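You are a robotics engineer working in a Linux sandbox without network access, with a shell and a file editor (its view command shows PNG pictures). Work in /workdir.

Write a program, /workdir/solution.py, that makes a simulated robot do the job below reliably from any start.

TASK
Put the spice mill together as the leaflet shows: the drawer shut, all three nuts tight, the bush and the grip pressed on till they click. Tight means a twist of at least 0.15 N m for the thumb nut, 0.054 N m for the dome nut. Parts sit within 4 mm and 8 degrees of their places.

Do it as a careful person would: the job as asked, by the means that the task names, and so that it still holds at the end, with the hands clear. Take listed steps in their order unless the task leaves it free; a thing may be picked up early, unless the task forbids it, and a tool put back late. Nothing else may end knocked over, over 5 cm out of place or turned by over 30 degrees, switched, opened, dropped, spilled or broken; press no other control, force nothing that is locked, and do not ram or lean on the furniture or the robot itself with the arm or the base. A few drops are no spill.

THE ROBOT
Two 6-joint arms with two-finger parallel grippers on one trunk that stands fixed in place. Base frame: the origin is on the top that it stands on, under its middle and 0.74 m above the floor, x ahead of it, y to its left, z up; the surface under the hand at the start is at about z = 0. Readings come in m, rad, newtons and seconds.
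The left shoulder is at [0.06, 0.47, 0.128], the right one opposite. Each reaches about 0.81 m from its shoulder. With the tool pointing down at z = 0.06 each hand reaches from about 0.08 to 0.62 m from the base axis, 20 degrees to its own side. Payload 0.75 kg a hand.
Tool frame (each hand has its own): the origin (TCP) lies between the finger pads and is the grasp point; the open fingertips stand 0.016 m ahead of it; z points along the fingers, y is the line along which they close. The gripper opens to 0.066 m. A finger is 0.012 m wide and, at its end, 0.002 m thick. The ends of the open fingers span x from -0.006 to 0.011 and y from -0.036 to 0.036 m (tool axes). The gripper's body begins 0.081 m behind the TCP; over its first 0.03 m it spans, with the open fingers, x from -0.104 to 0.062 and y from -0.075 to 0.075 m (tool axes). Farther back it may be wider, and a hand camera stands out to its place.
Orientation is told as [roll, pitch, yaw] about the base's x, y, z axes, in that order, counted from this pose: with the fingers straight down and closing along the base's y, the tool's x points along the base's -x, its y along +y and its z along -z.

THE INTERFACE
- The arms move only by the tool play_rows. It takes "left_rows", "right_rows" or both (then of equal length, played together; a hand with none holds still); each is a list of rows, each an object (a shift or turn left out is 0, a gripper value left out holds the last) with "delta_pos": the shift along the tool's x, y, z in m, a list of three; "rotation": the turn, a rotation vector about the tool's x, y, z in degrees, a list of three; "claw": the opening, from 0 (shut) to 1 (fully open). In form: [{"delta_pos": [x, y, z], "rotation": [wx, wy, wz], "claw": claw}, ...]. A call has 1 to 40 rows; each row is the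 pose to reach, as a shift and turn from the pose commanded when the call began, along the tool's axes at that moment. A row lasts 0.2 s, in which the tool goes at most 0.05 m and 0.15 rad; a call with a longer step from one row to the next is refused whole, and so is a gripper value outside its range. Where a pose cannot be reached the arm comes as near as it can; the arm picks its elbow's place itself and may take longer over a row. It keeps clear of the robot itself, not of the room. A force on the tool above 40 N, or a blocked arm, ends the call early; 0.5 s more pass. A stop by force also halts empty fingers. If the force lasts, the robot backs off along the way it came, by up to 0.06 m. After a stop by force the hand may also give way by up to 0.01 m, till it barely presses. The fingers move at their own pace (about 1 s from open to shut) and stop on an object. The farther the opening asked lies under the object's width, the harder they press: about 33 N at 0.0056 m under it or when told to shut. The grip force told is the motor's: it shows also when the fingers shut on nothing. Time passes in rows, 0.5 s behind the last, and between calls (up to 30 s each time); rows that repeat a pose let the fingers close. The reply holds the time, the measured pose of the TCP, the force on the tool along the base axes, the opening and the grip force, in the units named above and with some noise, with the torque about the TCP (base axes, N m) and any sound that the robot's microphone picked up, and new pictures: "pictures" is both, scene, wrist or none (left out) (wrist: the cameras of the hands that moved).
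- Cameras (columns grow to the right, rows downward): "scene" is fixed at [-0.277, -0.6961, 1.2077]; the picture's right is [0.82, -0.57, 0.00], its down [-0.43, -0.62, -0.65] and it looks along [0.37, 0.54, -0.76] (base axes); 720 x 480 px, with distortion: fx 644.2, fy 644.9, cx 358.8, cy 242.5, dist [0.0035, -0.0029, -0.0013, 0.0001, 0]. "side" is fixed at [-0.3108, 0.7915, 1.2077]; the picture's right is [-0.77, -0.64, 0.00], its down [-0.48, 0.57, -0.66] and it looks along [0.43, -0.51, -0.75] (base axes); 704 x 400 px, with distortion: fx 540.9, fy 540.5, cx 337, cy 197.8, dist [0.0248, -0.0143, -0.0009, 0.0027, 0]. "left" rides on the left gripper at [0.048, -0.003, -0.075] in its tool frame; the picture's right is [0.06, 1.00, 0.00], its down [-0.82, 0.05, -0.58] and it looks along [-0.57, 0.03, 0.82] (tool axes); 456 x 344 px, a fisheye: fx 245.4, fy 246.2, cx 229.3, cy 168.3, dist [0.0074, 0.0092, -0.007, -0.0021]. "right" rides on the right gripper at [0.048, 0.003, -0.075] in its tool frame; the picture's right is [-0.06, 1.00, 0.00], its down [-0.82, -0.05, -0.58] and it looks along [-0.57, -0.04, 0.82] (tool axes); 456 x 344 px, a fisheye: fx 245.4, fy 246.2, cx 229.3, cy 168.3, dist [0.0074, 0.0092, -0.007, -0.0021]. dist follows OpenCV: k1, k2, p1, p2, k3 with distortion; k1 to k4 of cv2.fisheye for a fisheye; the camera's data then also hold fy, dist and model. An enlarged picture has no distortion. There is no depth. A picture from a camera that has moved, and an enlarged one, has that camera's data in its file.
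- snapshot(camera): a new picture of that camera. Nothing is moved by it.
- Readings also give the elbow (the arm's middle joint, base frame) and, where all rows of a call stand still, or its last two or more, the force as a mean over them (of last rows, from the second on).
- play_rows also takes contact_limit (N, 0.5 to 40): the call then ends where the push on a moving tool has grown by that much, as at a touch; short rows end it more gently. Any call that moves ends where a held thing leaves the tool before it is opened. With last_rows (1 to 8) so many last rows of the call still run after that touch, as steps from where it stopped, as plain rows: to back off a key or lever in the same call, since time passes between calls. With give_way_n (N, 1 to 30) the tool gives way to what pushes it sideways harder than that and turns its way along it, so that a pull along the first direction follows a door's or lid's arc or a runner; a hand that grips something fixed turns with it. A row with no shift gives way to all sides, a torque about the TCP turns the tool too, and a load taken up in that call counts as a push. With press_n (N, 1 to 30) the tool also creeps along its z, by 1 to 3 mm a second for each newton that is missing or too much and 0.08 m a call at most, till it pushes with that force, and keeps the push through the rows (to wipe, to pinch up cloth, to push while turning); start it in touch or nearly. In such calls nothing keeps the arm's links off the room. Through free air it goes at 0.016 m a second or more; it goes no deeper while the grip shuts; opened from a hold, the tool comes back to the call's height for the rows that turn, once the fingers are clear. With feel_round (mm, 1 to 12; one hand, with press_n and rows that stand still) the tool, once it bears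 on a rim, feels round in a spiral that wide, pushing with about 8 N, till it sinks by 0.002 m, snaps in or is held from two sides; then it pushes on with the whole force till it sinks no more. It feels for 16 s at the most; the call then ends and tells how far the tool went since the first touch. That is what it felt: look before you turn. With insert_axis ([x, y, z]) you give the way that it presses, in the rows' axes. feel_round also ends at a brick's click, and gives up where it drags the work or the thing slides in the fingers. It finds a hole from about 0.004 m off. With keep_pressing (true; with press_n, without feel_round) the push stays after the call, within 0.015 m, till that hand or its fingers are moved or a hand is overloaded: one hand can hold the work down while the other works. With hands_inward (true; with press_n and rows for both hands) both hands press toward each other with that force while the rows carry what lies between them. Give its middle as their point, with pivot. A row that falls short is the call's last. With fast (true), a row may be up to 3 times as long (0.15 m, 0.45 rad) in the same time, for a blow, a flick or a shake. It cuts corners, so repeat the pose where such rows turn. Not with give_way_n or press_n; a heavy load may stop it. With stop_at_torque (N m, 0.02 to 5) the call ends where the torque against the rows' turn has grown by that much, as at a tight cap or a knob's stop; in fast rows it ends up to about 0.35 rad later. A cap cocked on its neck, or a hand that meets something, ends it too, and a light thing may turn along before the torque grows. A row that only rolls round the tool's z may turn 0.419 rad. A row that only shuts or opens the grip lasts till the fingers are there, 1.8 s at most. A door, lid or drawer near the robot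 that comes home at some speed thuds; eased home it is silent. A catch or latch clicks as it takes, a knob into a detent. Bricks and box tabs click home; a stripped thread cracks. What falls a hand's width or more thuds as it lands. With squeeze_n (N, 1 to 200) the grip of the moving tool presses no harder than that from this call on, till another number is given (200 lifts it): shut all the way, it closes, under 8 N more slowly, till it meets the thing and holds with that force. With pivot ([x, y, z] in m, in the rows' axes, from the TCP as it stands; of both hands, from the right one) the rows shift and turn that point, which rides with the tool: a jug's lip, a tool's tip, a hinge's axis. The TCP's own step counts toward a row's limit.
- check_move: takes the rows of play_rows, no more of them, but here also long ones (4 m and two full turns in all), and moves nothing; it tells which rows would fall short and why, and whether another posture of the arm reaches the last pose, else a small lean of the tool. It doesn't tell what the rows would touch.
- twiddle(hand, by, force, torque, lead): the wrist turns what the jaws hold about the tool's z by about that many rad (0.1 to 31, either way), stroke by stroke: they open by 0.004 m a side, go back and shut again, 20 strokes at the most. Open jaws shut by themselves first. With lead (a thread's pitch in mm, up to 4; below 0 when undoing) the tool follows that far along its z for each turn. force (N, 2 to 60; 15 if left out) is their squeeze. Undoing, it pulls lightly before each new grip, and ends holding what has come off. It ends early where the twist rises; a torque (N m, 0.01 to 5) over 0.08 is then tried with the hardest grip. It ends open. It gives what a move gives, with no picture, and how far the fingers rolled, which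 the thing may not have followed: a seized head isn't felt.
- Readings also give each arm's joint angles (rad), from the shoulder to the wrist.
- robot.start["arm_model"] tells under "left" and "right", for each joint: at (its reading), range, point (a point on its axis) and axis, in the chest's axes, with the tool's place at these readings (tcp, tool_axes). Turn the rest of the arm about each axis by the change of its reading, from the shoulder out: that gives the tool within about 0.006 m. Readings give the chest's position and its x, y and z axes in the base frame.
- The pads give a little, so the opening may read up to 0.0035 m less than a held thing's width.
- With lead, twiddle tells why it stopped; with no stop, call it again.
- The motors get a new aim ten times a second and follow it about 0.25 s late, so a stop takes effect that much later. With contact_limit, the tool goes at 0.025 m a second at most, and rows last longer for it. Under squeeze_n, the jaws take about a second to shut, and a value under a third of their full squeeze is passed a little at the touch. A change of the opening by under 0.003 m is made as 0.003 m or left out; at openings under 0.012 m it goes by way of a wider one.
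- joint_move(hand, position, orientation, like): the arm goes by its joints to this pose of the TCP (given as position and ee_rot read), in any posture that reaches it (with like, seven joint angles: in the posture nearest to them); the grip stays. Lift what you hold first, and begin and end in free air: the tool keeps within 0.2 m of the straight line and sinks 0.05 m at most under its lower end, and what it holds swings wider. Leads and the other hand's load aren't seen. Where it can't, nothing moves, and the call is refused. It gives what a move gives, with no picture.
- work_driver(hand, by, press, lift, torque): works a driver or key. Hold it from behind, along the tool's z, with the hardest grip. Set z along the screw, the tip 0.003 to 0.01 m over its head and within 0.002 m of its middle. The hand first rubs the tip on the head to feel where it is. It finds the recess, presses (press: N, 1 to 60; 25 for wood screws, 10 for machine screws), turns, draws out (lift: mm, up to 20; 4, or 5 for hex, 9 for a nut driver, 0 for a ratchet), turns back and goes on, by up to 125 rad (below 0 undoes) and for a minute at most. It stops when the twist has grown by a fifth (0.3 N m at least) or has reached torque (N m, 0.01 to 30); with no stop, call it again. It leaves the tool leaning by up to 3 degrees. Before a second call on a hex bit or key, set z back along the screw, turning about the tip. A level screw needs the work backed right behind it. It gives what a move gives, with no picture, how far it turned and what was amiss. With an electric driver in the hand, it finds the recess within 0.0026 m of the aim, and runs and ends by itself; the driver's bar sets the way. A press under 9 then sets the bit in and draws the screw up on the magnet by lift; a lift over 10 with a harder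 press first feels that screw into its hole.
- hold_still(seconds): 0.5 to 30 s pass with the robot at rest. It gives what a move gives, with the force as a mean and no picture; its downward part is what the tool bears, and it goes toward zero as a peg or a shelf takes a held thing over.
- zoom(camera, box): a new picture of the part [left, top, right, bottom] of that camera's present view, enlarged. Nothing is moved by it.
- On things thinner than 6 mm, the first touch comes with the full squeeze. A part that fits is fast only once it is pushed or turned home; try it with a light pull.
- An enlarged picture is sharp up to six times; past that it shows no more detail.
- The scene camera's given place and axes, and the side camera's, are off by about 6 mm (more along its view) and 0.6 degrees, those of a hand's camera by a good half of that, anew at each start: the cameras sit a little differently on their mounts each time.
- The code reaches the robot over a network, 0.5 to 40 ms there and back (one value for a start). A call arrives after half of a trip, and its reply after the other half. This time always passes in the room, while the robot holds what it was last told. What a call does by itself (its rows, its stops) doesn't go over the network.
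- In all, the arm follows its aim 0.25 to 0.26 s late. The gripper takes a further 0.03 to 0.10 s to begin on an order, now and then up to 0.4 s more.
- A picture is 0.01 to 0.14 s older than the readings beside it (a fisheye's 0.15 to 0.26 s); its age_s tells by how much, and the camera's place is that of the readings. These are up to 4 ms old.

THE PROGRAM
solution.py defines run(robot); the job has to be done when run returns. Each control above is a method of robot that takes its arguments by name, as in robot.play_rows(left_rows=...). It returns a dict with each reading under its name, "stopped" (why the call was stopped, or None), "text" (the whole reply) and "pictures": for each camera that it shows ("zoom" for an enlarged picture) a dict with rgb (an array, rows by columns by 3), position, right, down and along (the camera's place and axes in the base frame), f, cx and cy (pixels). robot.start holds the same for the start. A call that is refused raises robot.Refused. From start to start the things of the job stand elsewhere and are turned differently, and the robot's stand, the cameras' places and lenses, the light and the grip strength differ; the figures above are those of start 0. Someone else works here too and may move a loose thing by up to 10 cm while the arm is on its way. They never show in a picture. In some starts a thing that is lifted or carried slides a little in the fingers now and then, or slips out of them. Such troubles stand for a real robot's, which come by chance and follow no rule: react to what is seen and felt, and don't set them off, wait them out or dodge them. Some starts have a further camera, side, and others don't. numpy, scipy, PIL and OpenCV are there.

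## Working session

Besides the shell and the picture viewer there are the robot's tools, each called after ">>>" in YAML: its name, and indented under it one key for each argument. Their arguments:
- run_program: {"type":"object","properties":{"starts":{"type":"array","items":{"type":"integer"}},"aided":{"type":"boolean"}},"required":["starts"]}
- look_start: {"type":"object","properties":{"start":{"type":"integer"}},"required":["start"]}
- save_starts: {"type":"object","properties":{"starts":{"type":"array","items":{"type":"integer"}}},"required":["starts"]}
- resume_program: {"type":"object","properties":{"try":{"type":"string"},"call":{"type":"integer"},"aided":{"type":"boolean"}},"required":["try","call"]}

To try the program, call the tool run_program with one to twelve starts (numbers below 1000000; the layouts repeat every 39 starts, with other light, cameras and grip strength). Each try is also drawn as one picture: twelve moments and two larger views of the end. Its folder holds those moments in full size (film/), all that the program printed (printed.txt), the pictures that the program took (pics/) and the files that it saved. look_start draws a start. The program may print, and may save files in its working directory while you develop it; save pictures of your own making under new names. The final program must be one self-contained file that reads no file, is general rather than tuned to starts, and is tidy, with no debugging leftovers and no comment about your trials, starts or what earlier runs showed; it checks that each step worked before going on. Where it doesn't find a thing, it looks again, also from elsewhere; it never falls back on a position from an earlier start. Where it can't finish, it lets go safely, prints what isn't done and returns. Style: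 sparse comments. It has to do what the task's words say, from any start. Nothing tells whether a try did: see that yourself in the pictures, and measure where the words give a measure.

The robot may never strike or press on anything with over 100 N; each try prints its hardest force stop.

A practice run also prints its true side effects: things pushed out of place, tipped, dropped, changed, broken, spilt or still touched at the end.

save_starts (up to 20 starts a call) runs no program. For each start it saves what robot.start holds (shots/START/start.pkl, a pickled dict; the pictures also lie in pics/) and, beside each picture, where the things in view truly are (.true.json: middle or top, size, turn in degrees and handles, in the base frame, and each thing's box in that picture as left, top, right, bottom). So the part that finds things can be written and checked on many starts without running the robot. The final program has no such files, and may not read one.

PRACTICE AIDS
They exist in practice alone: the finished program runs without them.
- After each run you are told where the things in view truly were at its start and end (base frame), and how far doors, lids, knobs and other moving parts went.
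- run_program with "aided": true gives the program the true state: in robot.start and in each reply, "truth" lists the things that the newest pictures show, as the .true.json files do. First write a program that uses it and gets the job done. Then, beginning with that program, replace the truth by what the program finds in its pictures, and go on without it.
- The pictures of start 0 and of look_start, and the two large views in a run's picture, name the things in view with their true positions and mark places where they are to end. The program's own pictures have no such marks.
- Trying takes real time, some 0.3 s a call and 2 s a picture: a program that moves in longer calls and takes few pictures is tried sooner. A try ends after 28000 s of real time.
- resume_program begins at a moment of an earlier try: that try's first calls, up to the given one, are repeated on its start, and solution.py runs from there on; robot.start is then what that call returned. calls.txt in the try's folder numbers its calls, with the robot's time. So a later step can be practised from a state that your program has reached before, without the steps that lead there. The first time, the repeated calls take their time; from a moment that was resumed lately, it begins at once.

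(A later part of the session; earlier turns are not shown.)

```bash
cd /workdir; cat src/arm.py src/room.py
```

```text
# ---------------------------------------------------------------- arms

SHOULDER = {'left': np.array([0.06, 0.47, 0.128]), 'right': np.array([0.06, -0.47, 0.128])}
SIGN = {'left': -1, 'right': 1}
UPPER, FORE, WRIST, BEND = math.hypot(0.06, 0.3), 0.3, 0.1997, math.atan2(0.06, 0.3)
LOW = np.array([-2.9, -1.6, BEND + 0.1, -2.0, 0.15, -2.9])
HIGH = np.array([2.9, 1.15, 3.0, 2.0, 2.14, 2.9])
MOUNT = {'left': pose(rot(np.radians([-28.09, -26.46, 83.63])), [0.0479, -0.00295, -0.07475]),
         'right': pose(rot(np.radians([-26.87, -28.54, 90.21])), [0.0479, 0.0028, -0.0757])}
OPEN = 0.066
PAD = np.array([0.0023, 0.0, 0.016])


def links(side, q):
    """The tool's pose, the elbow, the wrist and the joints' axes."""
    s = SIGN[side]
    A = rz(s * q[0])
    elbow = SHOULDER[side] + A @ ry(q[1]) @ [0.06, 0, 0.3]
    B = A @ ry(q[1] + q[2])
    wrist = elbow + B[:, 2] * FORE
    C = B @ rz(s * q[3])
    R = C @ ry(q[4]) @ rz(s * q[5])
    axes = np.array([s * EZ, A[:, 1], A[:, 1], s * B[:, 2], C[:, 1], s * R[:, 2]])
    return pose(R, wrist + R[:, 2] * WRIST), elbow, wrist, axes


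def fk(side, q):
    return links(side, q)[0]


def jacobian(side, q, point):
    _, elbow, wrist, axes = links(side, q)
    on = np.array([SHOULDER[side], SHOULDER[side], elbow, wrist, wrist, wrist])
    return np.vstack([np.cross(axes, point - on).T, axes.T])


def ik(side, T):
    s = SIGN[side]
    w = T[:3, 3] - T[:3, 2] * WRIST - SHOULDER[side]
    h, r, d = bearing(w), math.hypot(w[0], w[1]), norm(w)
    if d > UPPER + FORE - 1e-4 or r < 0.06:
        return None
    q1 = math.atan2(r, w[2]) - math.acos((UPPER**2 + d * d - FORE**2) / (2 * UPPER * d)) - BEND
    q2 = math.pi - math.acos((UPPER**2 + FORE**2 - d * d) / (2 * UPPER * FORE)) + BEND
    M = (rz(h) @ ry(q1 + q2)).T @ T[:3, :3]
    q = np.array([s * h, q1, q2, s * bearing(M[:, 2]), math.acos(np.clip(M[2, 2], -1, 1)), s * math.atan2(M[2, 1], -M[2, 0])])
    return q if np.all(q >= LOW) and np.all(q <= HIGH) else None


def weight(side, q):
    """The torque of the arm's own weight on each joint."""
    T, elbow, wrist, axes = links(side, q)
    lumps = [(0.3 * SHOULDER[side] + 0.7 * elbow, 0.79), (0.4 * elbow + 0.6 * wrist, 0.73), (apply(T, [-0.008, 0, -0.1]), 0.72)]
    on = [SHOULDER[side], SHOULDER[side], elbow, wrist, wrist, wrist]
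    first = [0, 0, 1, 2, 2, 2]
    return np.array([9.81 * sum(m * ((p - o)[0] * a[1] - (p - o)[1] * a[0]) for p, m in lumps[k:]) for o, a, k in zip(on, axes, first)])


SAG = np.array([0, 2.8, 2.1, 0, 6.6, 0]) * 0.001
DRAG = np.array([2.2, 5.8, 8, 3, 2.7, 4]) * 0.001
DRAG_BY_LOAD = np.array([0, 1.0, 0, 0, 0, 0]) * 0.001
STIFFNESS = np.array([70, 320, 280, 75, 130, 10])
HOP = np.array([0, 0, 0.012])


def fingers(opening):
    """The two blades and their two carriers, as the camera sees them."""
    y = opening * 500 + 0.6
    carrier = ((27.8, -52), (26.4, -47.5), (22.7, -44.5), (-26.7, -52), (-21.7, -40), (16.3, -40), (-21.7, -85), (24.3, -85))
    blades = [Hull([(x, s * (y + t), 16) for x in (-2.9, 7.5) for t in (0, 1)]
                   + [(x, s * (y + t), -40) for x in (-20.2, 20.3) for t in (4.45, 21)]) for s in (1, -1)]
    return blades + [Hull([(x, s * (y + t), z) for x, z in carrier for t in (5.5, 22)]) for s in (1, -1)]


def root(H, mm, deg):
    return np.linalg.cholesky(np.linalg.inv(np.linalg.inv(H) + np.linalg.inv(info(mm, deg)))).T


class Arm:
    """Joint vectors are true angles, the readings plus self.zero; poses are in the room's frame."""

    def __init__(self, robot, side):
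        self.robot, self.side = robot, side
        self.base, self.zero, self.mount = np.eye(4), np.zeros(6), MOUNT[side]
        self.sent = self.wide = self.held = self.grasp = self.planned = self.carrying = None
        self.mounts, self.sights, self.sounds = [], [], collections.Counter()
        self.take(robot.start)

    @property
    def q(self):
        return self.read + self.zero

    @property
    def aim(self):
        return self.sent + self.zero

    @property
    def T(self):
        return self.at(self.q)

    @property
    def camera(self):
        return self.T @ self.mount

    @property
    def wound(self):
        return SIGN[self.side] * self.q[5]

    def at(self, q):
        return self.base @ fk(self.side, q)

    def solve(self, T):
        return ik(self.side, inv(self.base) @ T)

    def heading(self, p):
        return bearing(np.asarray(p)[:2] - apply(self.base, SHOULDER[self.side])[:2])

    def take(self, reply):
        s = self.side
        q = np.delete(np.array(reply[s + '_joint angles'], float), 2)
        R = Rotation.from_euler('xyz', reply[s + '_ee_rot']).as_matrix() @ DOWN
        T = fk(s, q)
        w = np.array([1e4] * 3 + [1e3] * 3)
        e = np.r_[reply[s + '_position'] - T[:3, 3], rotvec(R @ T[:3, :3].T)] * w
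        J = jacobian(s, q, T[:3, 3]) * w[:, None]
        self.read = q + np.linalg.solve(J.T @ J + np.eye(6) / 0.0015**2, J.T @ e)
        self.opening = reply[s + '_opening']
        self.force, self.torque = np.array(reply[s + '_contact_force']), np.array(reply[s + '_torque'])
        self.stopped = reply['stopped'] or ('out of reach' if 'out of reach' in reply['text'] else None)
        heard = ' '.join(line for line in reply['text'].splitlines() if line.startswith('heard'))
        self.sounds.update(snap=heard.count('snap'), pop=heard.count('pop'))

    def lead(self, q, way):
        """How far the aim has to lie from q for joints that arrive there moving this way."""
        load = weight(self.side, q)
        return -SAG * load + way * (DRAG + DRAG_BY_LOAD * np.abs(load))

    def hold(self):
        """Aims at the present posture, so that the aim is known again."""
        self.sent = self.read + self.lead(self.q, 0)
        T = fk(self.side, self.sent)
        angles = Rotation.from_matrix(T[:3, :3] @ DOWN.T).as_euler('xyz')
        try:
            self.take(self.robot.joint_move(hand=self.side, position=T[:3, 3].tolist(), orientation=angles.tolist(),
                                            like=np.insert(self.sent, 2, 0).tolist()))
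        except self.robot.Refused:
            self.sent = self.read

    def send(self, aims, speed=1.0, claw=None, rest=0, **options):
        """Plays the way through these joint aims; tells whether it got to the end."""
        path, last = [], self.sent
        for aim in aims:
            aim = aim - self.zero
            probes = [fk(self.side, last + (aim - last) * t) for t in np.linspace(0, 1, 7)]
            steps = [offset(a, b) for a, b in zip(probes, probes[1:])]
            n = max(1, math.ceil(6 * max(max(norm(d[:3]) / 0.046, norm(d[3:]) / 0.14) for d in steps) / speed))
            path += [last + (aim - last) * (i + 1) / n for i in range(n)]
            last = aim
        path += [last] * rest
        while path:
            back = inv(fk(self.side, self.sent))
            rows = [back @ fk(self.side, q) for q in path[:40]]
            rows = [{'delta_pos': D[:3, 3].tolist(), 'rotation': np.degrees(rotvec(D[:3, :3])).tolist()} for D in rows]
            if claw is not None:
                self.carrying = None
                rows[0]['claw'] = float(np.clip(claw / OPEN, 0, 1))
            self.take(self.robot.play_rows(**{self.side + '_rows': rows}, **options))
            why, self.sent, path = self.stopped, path[:40][-1], path[40:]
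            if why:
                self.hold()
            if self.carrying and ('left the tool' in (why or '') or self.opening < 0.3 * self.carrying):
                self.carrying = None
                raise Trouble('the %s slipped out of the fingers' % self.held.kind.name)
            if why:
                self.stopped = why
                return False
        return True

    def go(self, path, **options):
        """Moves through these postures, allowing for sag and friction."""
        last, aims = self.q, [self.aim]
        for q in path:
            way = np.sign(q - last) * (np.abs(q - last) > 1e-4)
            aims.append(np.where(way == 0, aims[-1], q + self.lead(q, way)))
            last = q
        return self.send(aims[1:], **options)

    def relax(self):
        """Takes back the push on whatever the tool touches."""
        q = self.q
        self.send([np.clip(self.aim, q + self.lead(q, -0.7), q + self.lead(q, 0.7))], speed=0.3)

    def error(self, T, point):
        """What a point of the tool lacks in place and attitude, along the room's axes."""
        now = self.T
        return apply(T, point) - apply(now, point), rotvec(T[:3, :3] @ now[:3, :3].T)

    def sway(self, moves, point, **options):
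        """Takes the aim through these shifts and turns about a point of the tool, each counted from where it is now."""
        C = self.base @ fk(self.side, self.sent)
        pivot = apply(C, point)
        aims = [self.solve(shift(*pivot + step) @ pose(rot(turn)) @ shift(*-pivot) @ C) for step, turn in moves]
        if any(q is None for q in aims):
            raise Trouble('a pose is out of reach')
        return self.send([q + self.zero for q in aims], **options)

    def nudge(self, step, turn=(0, 0, 0), point=PAD, via=(), **options):
        return self.sway([(step + d, turn) for d in (*via, 0)], point, **options)

    def push(self, force, point=PAD):
        """Bears with this force on what a point of the tool touches."""
        q = self.q
        torque = jacobian(self.side, q, apply(fk(self.side, q), point))[:3].T @ (force @ self.base[:3, :3])
        return self.send([q + self.lead(q, 0) + torque / STIFFNESS], speed=0.25, rest=1)

    def settle(self, T, point=PAD, mm=0.5, deg=1.0, hop=HOP):
        """Closes in on T. Each correction comes with a hop, so that the joints' friction always acts the same way."""
        for k in range(16):
            step, turn = self.error(T, point)
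            slack = 1 + 0.1 * k
            square = norm(turn / deg) < slack * DEG
            if square and norm(step / mm) < slack * MM:
                return True
            if norm(self.force) > 17 or not self.nudge(step * [0.7, 0.7, 0.6], turn * (0 if square else 0.7), point, [hop]):
                self.relax()
                break
        return norm(self.error(T, point)[0]) < 0.003

    def line(self, T, start=None):
        """The postures along a straight way to T."""
        start = self.T if start is None else start
        d = offset(start, T)
        n = max(1, math.ceil(max(norm(d[:3]) / 0.02, norm(d[3:]) / 0.14)))
        path = [self.solve(moved(start, d * (i + 1) / n)) for i in range(n)]
        if any(q is None for q in path):
            raise Trouble('a pose is out of reach')
        return path

    def claw(self, opening, **options):
        self.send([self.aim], claw=opening, **options)

    def roll(self, angle, speed=2.8, **options):
        """Turns the wrist clockwise, after the fingers have done what the options ask."""
        return self.send([self.aim, self.aim + np.eye(6)[5] * SIGN[self.side] * angle], speed, **options)

    def wait(self, seconds=0.5):
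        self.take(self.robot.hold_still(seconds=seconds))

    def hand(self):
        return fingers(self.opening), inv(self.mount)

    def snapshot(self):
        self.wait()
        self.wide = View(self.robot.snapshot(camera=self.side)['pictures'][self.side])
        return self.wide

    def zoom(self, points, margin=0.0):
        """An enlarged picture that holds these points of the room."""
        self.wait()
        P = apply(inv(self.camera), points)
        px = self.wide.pixels(P)
        lo, hi = px.min(0), px.max(0)
        size = np.array([self.wide.w, self.wide.h]) - 1
        scale = self.wide.f[0] / norm(P.mean(0))
        half = np.clip((hi - lo) / 2 + margin * scale, max(0.045 * scale, 28), None)
        half = np.minimum(np.maximum(half, 0.7 * half.max()), size / 2)
        mid = np.clip((lo + hi) / 2, half, size - half)
        box = np.r_[mid - half, mid + half].round().astype(int).tolist()
        return View(self.robot.zoom(camera=self.side, box=box)['pictures']['zoom'])

    def gaze(self, target, azimuth, slant, distance, roll=0.0):
        """The tool pose whose camera sees the target in the upper half of its picture."""
        R = attitude(azimuth, slant - 22 * DEG, roll)
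        eye = np.asarray(target) - distance * R @ ry(-22 * DEG) @ EZ
        return pose(R, eye - R @ self.mount[:3, 3])

    def see_fingers(self, view):
        """Measures how the camera sits on the hand from the outline of the open fingers."""
        shape, nominal = fingers(self.opening), inv(MOUNT[self.side])
        blades, carriers, fits = shape[:2], shape[2:], []
        for dz in np.arange(-12, 13, 4) * MM:
            T0 = shift(z=-dz) @ nominal
            T = pose(T0[:3, :3], coarse(view, blades, T0, [(carriers, T0)], 35, 2)[0][:3, 3])
            fits.append(refine(view, blades, T, (nominal, info(6, 0.4)), [(carriers, T)], (6, 3, 2), only=True))
        self.mounts.append(max(fits, key=lambda fit: fit[2]))
        best = sorted(self.mounts, key=lambda fit: -fit[2])[:3]
        self.mount = moved(MOUNT[self.side], np.median([offset(MOUNT[self.side], inv(T)) for T, _, _ in best], 0))
        self.finger_fit = inv(self.mount), root(best[0][1], 0.3, 0.2)

    def calibrate(self, nominal):
        """Fits base, joint zeros and camera mount to the sights of the mill; returns the sights' misfits."""
        S = shift(*SHOULDER[self.side])
        spread = np.r_[np.array([20, 20, 3]) * MM, np.array([0.3, 0.3, 3, 0.2, 0.2, 3, 2, 5]) * DEG, [5 * MM] * 3, [0.4 * DEG] * 3]

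        def misfit(x):
            self.base, self.zero = nominal @ moved(S, x[:6]) @ inv(S), np.r_[0, x[6:11]]
            self.mount = moved(MOUNT[self.side], x[11:])
            rows = [A @ offset(T, inv(self.at(read + self.zero) @ self.mount)) for read, T, A in self.sights]
            return np.concatenate([*rows, self.finger_fit[1] @ offset(self.finger_fit[0], inv(self.mount)), x / spread])

        x = np.zeros(17)
        for k in range(7):
            r = misfit(x)
            J = np.stack([misfit(x + 1e-6 * e) - r for e in np.eye(17)], 1) / 1e-6
            w = np.r_[1 / np.sqrt(1 + r[:-17]**2 / (4 if k > 1 else 1e4)), np.ones(17)]
            x = x - np.linalg.solve((J.T * w) @ J, J.T @ (w * r))
        return np.linalg.norm(misfit(x)[:6 * len(self.sights)].reshape(-1, 6), axis=1)


# ---------------------------------------------------------------- clearance

def finger_points():
    rows = []
    for z in (16, 10, 3, -5, -14, -23, -32, -42, -54, -67, -80):
        t = min(1.2, (16 - z) / 56)
        half, inner, outer = 5.5 + 15 * t, 0.6 + 4 * t, min(2 + 20 * t, 23)
        rows += [(2.3 * max(0, 1 - t) + x, y, z) for x in np.linspace(-half, half, 3 if t < 0.5 else 5) for y in (inner, outer)]
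    return np.array(rows) * MM


FINGER = finger_points()
PALM = np.array([(x, y, -96, 16) for x in (-9, 9) for y in range(-60, 61, 20)]
                + [(50, 0, -84, 15), (32, 0, -96, 10), (-86, 0, -116, 35), (-45, 0, -130, 20)]
                + [(0, 0, z, 40) for z in (-135, -170, -200)]) * MM


def hand_balls(opening):
    """The hand as rows of x, y, z and radius in the tool's frame."""
    F = as_balls(FINGER + [0, opening / 2, 0])
    return np.vstack([F, F * [1, -1, 1, 1], PALM])


class Block:
    """An obstacle: a box, or a cylinder along its z where no y is given (mm)."""

    def __init__(self, x, y, z, at=(0, 0), T=np.eye(4)):
        self.round = y is None
        x, y = ((-x, x), (-x, x)) if self.round else (x, y)
        spans = np.array([x, y, z], float) * MM
        self.half = (spans[:, 1] - spans[:, 0]) / 2
        self.T = T @ pose(None, spans.mean(1) + np.r_[at, 0] * MM)

    def placed(self, T):
        other = Block.__new__(Block)
        other.round, other.half, other.T = self.round, self.half, T @ self.T
        return other

    def distance(self, P):
        L = np.abs((P - self.T[:3, 3]) @ self.T[:3, :3])
        d = np.c_[np.hypot(L[:, 0], L[:, 1]), L[:, 2]] - self.half[1:] if self.round else L - self.half
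        return np.linalg.norm(np.maximum(d, 0), axis=1) + np.minimum(d.max(1), 0)

    def hides(self, eye, P, margin):
        """Which of the points lie behind the block, seen from the eye."""
        near, far = 0, 1
        for R in (self.T[:3, :3] @ rz(a * DEG) for a in ((0, 30, 60) if self.round else (0,))):
            t = (np.multiply.outer([[-1], [1]], self.half + margin) - (eye - self.T[:3, 3]) @ R) / ((P - eye) @ R + 1e-12)
            near, far = np.maximum(near, t.min(0).max(1)), np.minimum(far, t.max(0).min(1))
        return near < far

    def points(self):
        x, y, z = (np.linspace(-h, h, math.ceil(h / 0.008) + 1) for h in self.half)
        a = np.arange(12) * math.pi / 6
        flat = np.c_[np.cos(a), np.sin(a)] * x[-1] if self.round else itertools.product(x, y)
        return apply(self.T, [(*p, h) for p in flat for h in z])


def as_balls(P):
    return np.c_[P, np.zeros(len(P))]


def clearance(balls, blocks, enough=0.04):
    """The least gap between balls and blocks, as far as it is under enough."""
    P, r = balls[:, :3], balls[:, 3]
    apart = np.linalg.norm(P - np.array([b.T[:3, 3] for b in blocks])[:, None], axis=2) - r
    apart -= np.linalg.norm([b.half for b in blocks], axis=1)[:, None]
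    least = enough
    for i in np.flatnonzero(apart.min(1) < enough):
        near = apart[i] < least
        if near.any():
            least = min(least, (blocks[i].distance(P[near]) - r[near]).min())
    return least


def bar(a, b, radius):
    axis = unit(b - a)
    turn = rz(bearing(axis)) @ ry(math.acos(np.clip(axis[2], -1, 1)))
    return Block(radius, None, (-radius / 2, norm(b - a) / MM + radius / 2), T=pose(turn, a))


def arm_balls(arm, q, hand):
    T, elbow, wrist, _ = links(arm.side, q)
    T, (elbow, wrist) = arm.base @ T, apply(arm.base, [elbow, wrist])
    t = np.linspace(0, 1, 7)[:, None]
    return np.vstack([np.c_[apply(T, hand[:, :3]), hand[:, 3]], np.c_[elbow + (wrist - elbow) * t, np.full(7, 0.045)]])


def arm_blocks(arm):
    _, elbow, wrist, _ = links(arm.side, arm.q)
    shoulder, elbow, wrist = apply(arm.base, [SHOULDER[arm.side], elbow, wrist])
    reach = arm.opening * 500 + 24
    hand = [Block((-28, 28), (-reach, reach), (-81, -30)), Block((-16, 18), (12 - reach, reach - 12), (-30, 16)),
            Block((-117, 66), (-31, 31), (-148, -68)), Block((-26, 26), (-76, 76), (-112, -80)), Block(42, None, (-240, -110))]
    return [bar(shoulder, elbow, 70), bar(elbow, wrist, 48)] + [b.placed(arm.T) for b in hand]


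TABLE = Block((-2000, 2000), (-2000, 2000), (-500, 0))
FIXTURES = [Block(50, None, (0, 54)), Block((-36, 36), (-36, 36), (0, 68)), Block(36, None, (0, 700), T=pose(ry(-20 * DEG))),
            *(Block(r, None, z, 1000 * p[:2]) for p in SHOULDER.values() for r, z in ((108, (0, 22)), (62, (0, 170))))]


def route(arm, goal, blocks, hand, margin=0.02):
    """Postures that take the arm to the goal, clear of the blocks."""
    start = arm.q
    gap = lambda q: clearance(arm_balls(arm, q, hand), blocks, margin)
    ends = [(arm.at(q)[:3, 3], gap(q) - 0.002) for q in (start, goal)]
    length = lambda a, b: np.abs(a - b) @ [0.5, 0.5, 0.4, 0.15, 0.2, 0.1]

    def free(a, b):
        for t in np.linspace(0, 1, math.ceil(length(a, b) / 0.02) + 2)[1:-1]:
            q = a + (b - a) * t
            p = arm.at(q)[:3, 3]
            if gap(q) < min(margin, *(least + 0.2 * norm(p - end) for end, least in ends)):
                return False
        return True

    if free(start, goal):
        return [goal]
    chance = np.random.default_rng(0)
    raised = [arm.solve(shift(z=h) @ arm.at(q)) for q in (start, goal) for h in (0.03, 0.07, 0.13)]
    mixed = [start + (goal - start) * chance.random() + chance.normal(0, [0.2, 0.35, 0.3, 0.15, 0.3, 0.15]) for _ in range(150)]
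    vias = [q for q in raised + mixed if q is not None and np.all(q > LOW) and np.all(q < HIGH) and gap(q) >= margin]
    vias.sort(key=lambda q: length(start, q) + length(q, goal))
    outs, ins = [], []
    for via in vias:
        out, back = free(start, via), free(via, goal)
        if out and back:
            return [via, goal]
        pairs = [(via, b) for b in ins[:8]] if out else [(a, via) for a in outs[:8]] if back else []
        for a, b in pairs:
            if free(a, b):
                return [a, b, goal]
        (outs if out else ins if back else []).append(via)
    raise Trouble('no free way for the %s arm' % arm.side)
```

```bash
cd /workdir; cat src/parts.py src/scene.py
```

```text
# ---------------------------------------------------------------- the parts

POSTS = (62, -62)
LENGTH = 0.137
ACROSS = (85, -85, 95, -95, 110, -110, 125, -125, 140, -140)
FRAME = [box((-58, 58), (-79, 79), (76, 88)), tube(23.1, 28, 88, 94.5)]
FRAME += [Lathe([(0, 88), (6.85, 88), (6.85, 132.3), (2.7, 132.3), (2.7, 150.4), (1.7, 151.4), (0, 151.4)], (0, y, 0), soft=(4, 5)) for y in POSTS]
FRAME += [box((-49.7, 46), (s * 30.9, s * 57.2), (12, 76)) for s in (1, -1)]
FRAME += [Lathe([(0, 12), (4, 12), (4, 14.4), (0, 14.4)], (x, y, 0), soft=(2,)) for x in (48.5, -54.2) for y in (72, -72)]
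PLINTH = [box((-67, 61), (-84, 84), (0, 12))]
FRAME_BLOCKS = [Block((-67, 61), (-84, 84), (0, 14)), Block((-51, 47), (-58, 58), (0, 88)), Block((-58, 58), (-79, 79), (76, 88)),
                Block(28, None, (88, 94.5))] + [Block(r, None, (88, z), (0, y)) for y in POSTS for r, z in ((7, 132.3), (3, 151.4))]


def turns(n):
    return [pose(rz(2 * math.pi * i / n)) for i in range(n)]


def pinch(point, R, depth):
    """The tool's pose that has the point (mm) so deep between the fingertips."""
    return pose(R, np.array(point) * MM - R @ (PAD - depth * MM * EZ))


def astride(point, floor, best, azimuth=0, leans=(0, 5, 10, 15, 20, 25, 30, 40)):
    """Grasps from above with the fingertips just over the floor, each with a cost."""
    return [(pinch(point, attitude(azimuth * DEG, lean * DEG), (point[2] - floor - 5.2 * abs(math.sin(lean * DEG))) / math.cos(lean * DEG)),
             abs(lean - best) / 10) for lean in leans]


def coaxial(height, floor):
    """Grasps of a nut in which the wrist's axis runs through its middle."""
    return [(G @ shift(PAD[0]), 4 * cost) for G, cost in astride((0, 0, height), floor, 0, leans=(0, 3, 5, 7, 9, 12))]


def crosswise(heights, depths, best, leans=(-70, -60, -50, -40, -30, 40, 50, 60, 70, 80)):
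    """Grasps of a part that lies on its side; the leans are those of the tool once the part is upright."""
    return [(pinch((0, 0, z), attitude(0, lean * DEG), depth), abs((lean if best < 90 else abs(lean)) - best) / 15 + i / 2 + j / 2)
            for lean in leans for i, z in enumerate(heights) for j, depth in enumerate(depths)]


def lying(tilt, middle, height):
    return shift(z=height * MM) @ pose(ry(tilt * DEG)) @ shift(z=-middle * MM)


def both_ways(point, floor, leans=(0, 10, 20, 30, 40)):
    return [(G, cost + 2) for azimuth in (0, 180) for G, cost in astride(point, floor, 10, azimuth, leans)]


Grasp = collections.namedtuple('Grasp', 'T cost width')


class Kind:
    """A sort of part. Its grasps suit its seat; those in also, listed by width, serve only to move it on the table."""

    def __init__(self, name, shape, blocks, width, grasps, also=(), rest=np.eye(4), round=True):
        self.name, self.shape, self.blocks, self.width, self.rest, self.round = name, shape, blocks, width * MM, rest, round
        self.grasps = [Grasp(G, cost, self.width) for G, cost in grasps]
        self.holds = self.grasps + [Grasp(G, cost, w * MM) for w, more in dict(also).items() for G, cost in more]
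        self.points = np.vstack([b.points() for b in blocks])
        self.middle = (self.points.min(0) + self.points.max(0)) / 2
        self.radius = np.linalg.norm(self.points - self.middle, axis=1).max()


def turned(name, profile, width, grasps, soft=(), **more):
    r, z = np.max(profile, 0)
    more.setdefault('blocks', [Block(r, None, (0, z))])
    return Kind(name, [Lathe(profile, soft=soft)], width=width, grasps=grasps, **more)


DRAWER = Kind(
    'drawer',
    [box((-7.3, 0), (-31.7, 31.7), (0.3, 41.7)), box((82, 86), (-25.7, 25.7), (0, 34)), box((0, 84), (-25.7, 25.7), (0, 3)),
     Lathe([(0, 0), (5.1, 0), (5.1, 8.4), (10.5, 11.4), (10.5, 19.6), (9, 21.1), (0, 21.1)], (-7.3, 0, 22.2), ry(-90 * DEG), soft=(4, 5))]
    + [Hull([(x, s * y, z) for x, y in ((0, 29.6), (77, 29.6), (86, 26.9), (86, 25.7), (0, 25.7)) for z in (0, 36.2)]) for s in (1, -1)],
    [Block((-8, 0), (-32, 32), (0, 42)), Block((0, 86), (-29.6, 29.6), (0, 36.2)), Block((-28.5, -8), (-10.5, 10.5), (12, 33))],
    20, astride((-23, 0, 22.2), 10, 10, leans=range(0, 41, 5)), round=False,
    also={3.9: both_ways((35, 27.6, 32), 25) + both_ways((35, -27.6, 32), 25)})
SPINDLE = turned(
    'spindle', [(0, 0), (2.2, 0), (3.5, 1.8), (3.5, 21), (14.8, 21), (6.9, 43.1), (4.95, 43.1), (4.95, 115), (4.2, 115), (4.2, 127),
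                (3.1, 127), (3.1, 136), (2.1, 137), (0, 137)], 9.6, crosswise((90, 105, 75), (5, 3), -50), soft=(2, 7, 8, 11),
    blocks=[Block(3.5, None, (0, 21)), Block(14.8, None, (21, 28)), Block(11, None, (28, 43)), Block(5, None, (43, 137))],
    rest=lying(96, 68.5, 10.6), also={9.6: crosswise((60, 80, 100), (4,), 90, ACROSS)})
RING = turned('ring', [(16.9, 0), (23, 0), (23, 18.8), (16.9, 18.8)], 45, astride((0, 0, 14.5), 8.5, 25))
HOPPER = turned(
    'hopper', [(23.9, 0), (26.2, 0), (26.2, 14.1), (39.3, 35.2), (36.65, 35.2), (23.9, 14)], 2.5,
    [(pinch((-34.1, 0, 29), attitude(0, 32 * DEG, s * 90 * DEG) @ ry(a * DEG), 8), abs(a) / 20) for s in (1, -1) for a in (0, -20, 20)],
    blocks=[Block(26.2, None, (0, 15)), Block(33, None, (15, 26)), Block(39.3, None, (26, 35.3))])
BRIDGE = Kind(
    'bridge',
    [tube(7.76, 13.9, 0, 10.8)] + [s for k in (1, -1) for s in (tube(3.74, 11, 0, 8.9, (k * 62, 0, 0)), box((k * 12, k * 53.6), (-7.5, 7.5), (0, 8.85)))],
    [Block((-62, 62), (-7.5, 7.5), (0, 9)), Block(13.9, None, (0, 11)), Block(11, None, (0, 9), (62, 0)), Block(11, None, (0, 9), (-62, 0))],
    15, astride((-26, 0, 6), 1.5, 20) + [(G, cost + 3) for G, cost in astride((30, 0, 6), 1.5, 0, leans=(0, -10))], round=False)
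THUMB_NUT = turned('thumb nut', [(3.4, 0), (7, 0), (7, 4.8), (13.4, 4.8), (13.4, 14), (3.4, 14)], 26.5, coaxial(9.5, 4.5),
                   also={26.5: astride((0, 0, 9.5), 4, 15, leans=(15, 25, 40))})
BUSH = turned('bush', [(5.3, 0), (7.5, 0), (7.5, 7.7), (12.55, 7.7), (12.55, 16.6), (5.3, 16.6)], 24.5, astride((0, 0, 13), 8.5, 10))
SPACER = turned('spacer', [(5.6, 0), (10, 0), (10, 11), (6.6, 11), (5.6, 9.8)], 19.5, astride((0, 0, 7), 1.5, 10))
COLLAR = turned('collar', [(5.65, 0), (20, 0), (20, 8.6), (6.65, 8.6), (5.65, 7.4)], 39, astride((0, 0, 5.5), 1.5, 10))
CRANK = Kind(
    'crank',
    [Lathe([(0, 0), (11.95, 0), (11.95, 11.3), (0, 11.3)]), box((-3.8, 3.8), (-3.8, 3.8), (11.2, 11.32)), box((10, 73), (-5.6, 5.6), (0, 7.95)),
     Lathe([(0, 0), (9.95, 0), (9.95, 8), (3, 8), (3, 23), (2, 24), (0, 24)], (80.3, 0, 0), soft=(4,))],
    [Block(12, None, (0, 11.3)), Block((0, 80), (-5.6, 5.6), (0, 8)), Block(10, None, (0, 8), (80.3, 0)), Block(3, None, (0, 24), (80.3, 0))],
    23, astride((0, 0, 7), 2.5, 10, leans=(-20, -10, 0, 5, 10, 15, 20, 30)), round=False, also={11.2: both_ways((38, 0, 5), 1.5)})
DOME_NUT = turned('dome nut', [(0, 0), (10.8, 0), (10.8, 12), (9, 12), (9, 14.2), (6.6, 17.5), (0, 19)], 21.5, coaxial(7.5, 2),
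                  soft=(4, 5), also={21.5: astride((0, 0, 7.5), 2, 15, leans=(15, 25, 40))})
GRIP = turned('grip', [(2.8, 0), (11, 0), (12.3, 13.3), (14.2, 26.2), (11.3, 33.4), (0, 33.4), (0, 15), (2.8, 15)], 27.6,
              crosswise((24,), (7, 4), -50), soft=(2, 3), rest=lying(84.5, 17, 11.8),
              also={27.6: crosswise((24,), (6,), 90, ACROSS), 24.3: [(G, cost + 2) for G, cost in crosswise((10,), (6,), 90, ACROSS)]})
WOOD = Kind('spindle block', [box((-35, 35), (-35, 35), (0, 22))], [Block((-35, 35), (-35, 35), (0, 22))], 70, [], round=False)
KINDS = [DRAWER, SPINDLE, RING, HOPPER, BRIDGE, THUMB_NUT, BUSH, SPACER, COLLAR, CRANK, DOME_NUT, GRIP, WOOD]


class Part:
    def __init__(self, kind, T):
        self.kind, self.T = kind, T
        self.fitted = False

    @property
    def middle(self):
        return apply(self.T, self.kind.middle)

    def blocks(self):
        return [b.placed(self.T) for b in self.kind.blocks]


# ---------------------------------------------------------------- seeing

HEART = np.array([0, 0, 0.07])
BACK = Block((0, 200), (-350, 350), (0, 300), T=shift(0.14) @ pose(ry(26 * DEG)))


def post(arm, heading, reach, height, lean=0.0):
    """A posture by the hand's bearing from its own shoulder, counted toward the other arm (degrees)."""
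    a = heading * DEG * SIGN[arm.side]
    place = [*(SHOULDER[arm.side][:2] + reach * np.array([math.cos(a), math.sin(a)])), height]
    return ik(arm.side, pose(attitude(a, lean * DEG), place))


def fit(view, shape, T, others, mm, deg, R, reach=0):
    """Fits a pose known to within mm and deg along the axes in which R is its attitude."""
    start = T
    if reach:
        start = pose(T[:3, :3], coarse(view, shape, T, others, reach * MM * view.f[0] / norm(T[:3, 3]))[0][:3, 3])
    return refine(view, shape, start, (T, info(np.array(mm), np.array(deg), R)), others, (10, 6, 4, 3))


def flats(view, T):
    """For each degree of turn, how clearly the upper edges of the spindle's square show round the pose T."""
    eye, scores = unit(inv(T)[:2, 3]), np.zeros(90)
    out, along = np.meshgrid(np.arange(2.6, 4.7, 0.1), np.arange(-3, 3.1, 0.25), indexing='ij')
    P = np.c_[out.ravel(), along.ravel(), np.zeros(out.size)] * MM
    for a in range(360):
        R = rz(a * DEG)
        profile = view.sample(view.log, view.pixels(apply(T, P @ R.T))).reshape(*out.shape, 3).mean(1)
        scores[a % 90] += (np.diff(profile, axis=0)**2).sum() * np.clip((R[:2, 0] @ eye - 0.2) / 0.3, 0, 1)
    return scores / scores.mean()


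def seek_frame(view, T0, others):
    """The mill's frame in a picture, from a guess that may be some centimetres and degrees off."""
    shape, up = FRAME + PLINTH, T0[:3, 2]
    for reach in (140, 50):
        tries = [coarse(view, shape, pose(rz(a), (0, 0, dz)) @ T0, others, reach)
                 for dz in (-0.025, 0, 0.025) for a in np.arange(-2, 3) * 0.06]
        T = max(tries, key=lambda t: t[1])[0]
        seen, guessed = apply(T, HEART), apply(T0, HEART)
        T0 = shift(*seen * (guessed @ up) / (seen @ up) - guessed) @ T0
    for size, scale in ((1, 3), (1, 3), (0.5, 2), (0.5, 2)):
        C = shift(*apply(T, HEART))
        moves = [np.zeros(6)] + [s * size * d for d in np.diag([0, 0, 0.015, 0.07, 0.07, 0.035])[2:] for s in (1, -1)]
        T = max((coarse(view, shape, moved(C, d) @ inv(C) @ T, others, 16, scale) for d in moves), key=lambda t: t[1])[0]
    return refine(view, FRAME, T, (T0, info(30, 6)), others, (8, 6, 4, 3, 2))


class Scene:
    """What is known of the room. Once the mill is found, its frame is the room's."""

    def __init__(self, robot):
        self.arms = [Arm(robot, side) for side in ('left', 'right')]
        self.origin = np.eye(4)
        self.parts, self.fixed, self.shunned, self.square = [], list(FIXTURES), [], np.zeros(90)
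        self.lost_near = self.tried = self.nut = None
        self.failures = 0

    def other(self, arm):
        return self.arms[arm is self.arms[0]]

    def obstacles(self, skip=()):
        return self.fixed + [b for p in self.parts if p not in skip for b in p.blocks()]

    def blocks(self, arm):
        return self.obstacles([arm.held]) + arm_blocks(self.other(arm))

    def bodies(self, arm, point, skip=None):
        """All that can hide something near the point from the arm's camera."""
        C = inv(arm.camera)
        near = [p for p in self.parts if p is not skip and norm((apply(self.place(p), p.kind.middle) - point)[:2]) < 0.2]
        return [arm.hand(), (FRAME + PLINTH, C)] + [(p.kind.shape, C @ self.place(p)) for p in near]

    def place(self, part):
        return next((arm.T @ inv(arm.grasp) for arm in self.arms if arm.held is part), part.T)

    def heard(self, sound):
        return sum(arm.sounds[sound] for arm in self.arms)

    def travel(self, arm, q, **options):
        if q is None:
            raise Trouble('a pose is out of reach')
        hand = hand_balls(max(arm.opening, options.get('claw', 0)))
        if arm.held:
            hand = np.vstack([hand, as_balls(apply(inv(arm.grasp), arm.held.kind.points))])
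        for _ in range(3):
            if arm.go(route(arm, q, self.blocks(arm) + [TABLE], hand), rest=2, **options):
                return
        raise Trouble('the %s arm was stopped: %s' % (arm.side, arm.stopped))

    def free(self, arm, q):
        return clearance(arm_balls(arm, q, hand_balls(OPEN)), self.obstacles() + [TABLE]) > 0.03

    def park(self, arm):
        q = post(arm, 0, 0.2, 0.27)
        if np.abs(arm.q - q).max() > 0.1:
            self.travel(arm, q)

    def dark_patch(self, arm):
        """Where on the table the arm's picture shows the most dark wood."""
        x, y = np.meshgrid(np.arange(0.1, 0.6, 0.01), np.arange(-0.45, 0.45, 0.01))
        P = np.c_[x.ravel(), y.ravel(), np.full(x.size, 0.06)]
        px = arm.wide.pixels(apply(inv(arm.camera), P))
        colour = arm.wide.sample(arm.wide.log, px)
        colour -= np.median(arm.wide.log[:100, 100:-100], (0, 1))
        dark = (colour[:, 1] < -0.35) & (colour[:, 0] - colour[:, 1] > 0.08) & arm.wide.inside(px)
        mass = cv2.GaussianBlur(dark.reshape(x.shape).astype(np.float32), (0, 0), 4)
        return mass.max(), P[mass.argmax()] * [1, 1, 0]

    def find_mill(self):
        for heading in (60, 35, 80):
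            found = []
            for arm in self.arms:
                self.travel(arm, post(arm, heading, 0.22, 0.28, 18))
                arm.see_fingers(arm.snapshot())
                mass, spot = self.dark_patch(arm)
                found.append((mass / norm(spot - SHOULDER[arm.side]), spot, arm))
            for _, spot, arm in sorted(found, key=lambda f: -f[0]):
                q = arm.solve(arm.gaze(spot + HEART, arm.heading(spot), 45 * DEG, 0.33))
                if q is None:
                    continue
                self.travel(arm, q)
                T, _, score = seek_frame(arm.zoom([spot + HEART], 0.15), inv(arm.camera) @ shift(*spot), [arm.hand()])
                if score > 0.22:
                    W = arm.camera @ T
                    return pose(rz(bearing(W[:3, 0])), W[:3, 3] * [1, 1, 0])
        raise Trouble('the mill was not found')

    def calibrate(self, arm):
        """Looks at the mill from several sides to learn the arm's true geometry."""
        shots = []
        for swing, slant, distance, roll in ((0, 45, 0.32, 0), (-25, 45, 0.3, 17), (25, 45, 0.3, -17), (0, 65, 0.33, 0), (0, 28, 0.28, 0),
                                             (-12, 35, 0.26, -30), (12, 58, 0.26, 30), (0, 55, 0.38, 0), (-15, 60, 0.38, 0)):
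            q = arm.solve(arm.gaze(HEART, arm.heading(HEART) + swing * DEG, slant * DEG, distance, roll * DEG))
            if q is None or not self.free(arm, q):
                continue
            self.travel(arm, q)
            if len(arm.mounts) < 4:
                arm.see_fingers(arm.snapshot())
            view = arm.zoom([HEART], 0.135)
            T, H, score = seek_frame(view, inv(arm.camera), [arm.hand()])
            if score > 0.22:
                shots.append((arm.read, view))
                arm.sights.append((arm.read, T, root(H, 0.25, 0.1)))
                arm.calibrate(self.origin)
            if len(shots) == 6:
                break
        if len(shots) < 3:
            raise Trouble('the %s camera does not see the mill well enough' % arm.side)
        arm.sights = []
        for read, view in shots:
            T = inv(arm.at(read + arm.zero) @ arm.mount)
            T, H, _ = refine(view, FRAME, T, (T, info(20, 4)), [arm.hand()], (6, 4, 3, 2))
            arm.sights.append((read, T, root(H, 0.25, 0.1)))
        arm.calibrate(self.origin)

    def anchor(self, origin):
        self.origin = origin
        self.fixed = [b.placed(origin) for b in FIXTURES] + FRAME_BLOCKS + [BACK]

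    def settle_in(self):
        self.origin, self.fixed = np.eye(4), list(FIXTURES)
        for arm in self.arms:
            arm.base, arm.zero, arm.sights = np.eye(4), np.zeros(6), []
            arm.hold()
        self.anchor(inv(self.find_mill()))
        for arm in self.arms:
            arm.base = self.origin
        for arm in self.arms:
            self.park(self.other(arm))
            self.calibrate(arm)
        left, right = (apply(arm.base, SHOULDER[arm.side]) for arm in self.arms)
        self.anchor(pose(rz(bearing(left - right) - math.pi / 2), (left + right) * [0.5, 0.5, 0]) @ shift(-SHOULDER['left'][0]))
        self.park(self.arms[1])

    def sight_frame(self, arm, point):
        """The correction that the mill's frame, seen round this point, asks for."""
        view = arm.zoom([point], 0.09)
        hand, _, *parts = self.bodies(arm, point)
        T, _, score = fit(view, FRAME, inv(arm.camera), [hand, *parts], (0.7, 0.7, 0.3), (0.1, 0.1, 0.3), np.eye(3))
        return arm.camera @ T if score > 0.27 else np.eye(4)

    def sight_spindle(self, arm, spindle, play):
        """Finds how the spindle leans, its tip being within play (mm) of where it was."""
        view = arm.zoom(apply(spindle.T, [(0, 0, 0.1), (0, 0, LENGTH)]), (play + 10) * MM)
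        C, others = inv(arm.camera), self.bodies(arm, HEART, spindle)
        grid = np.arange(-(play // 4), play // 4 + 1) * 4
        leans = [moved(spindle.T, np.r_[0, 0, 0, x, y, 0] * MM / LENGTH) for x in grid for y in grid if math.hypot(x, y) <= play]
        leans.sort(key=lambda T: -coarse(view, SPINDLE.shape, C @ T, others, 6)[1])
        prior = C @ spindle.T, info(np.array([0.5, 0.5, 0.3]), np.array([play / 3, play / 3, 1]))
        T, _, score = max((refine(view, SPINDLE.shape, C @ T, prior, others, (10, 6, 4, 3)) for T in leans[:3]), key=lambda r: r[2])
        if score > 0.12:
            spindle.T = arm.camera @ T
        return view
```

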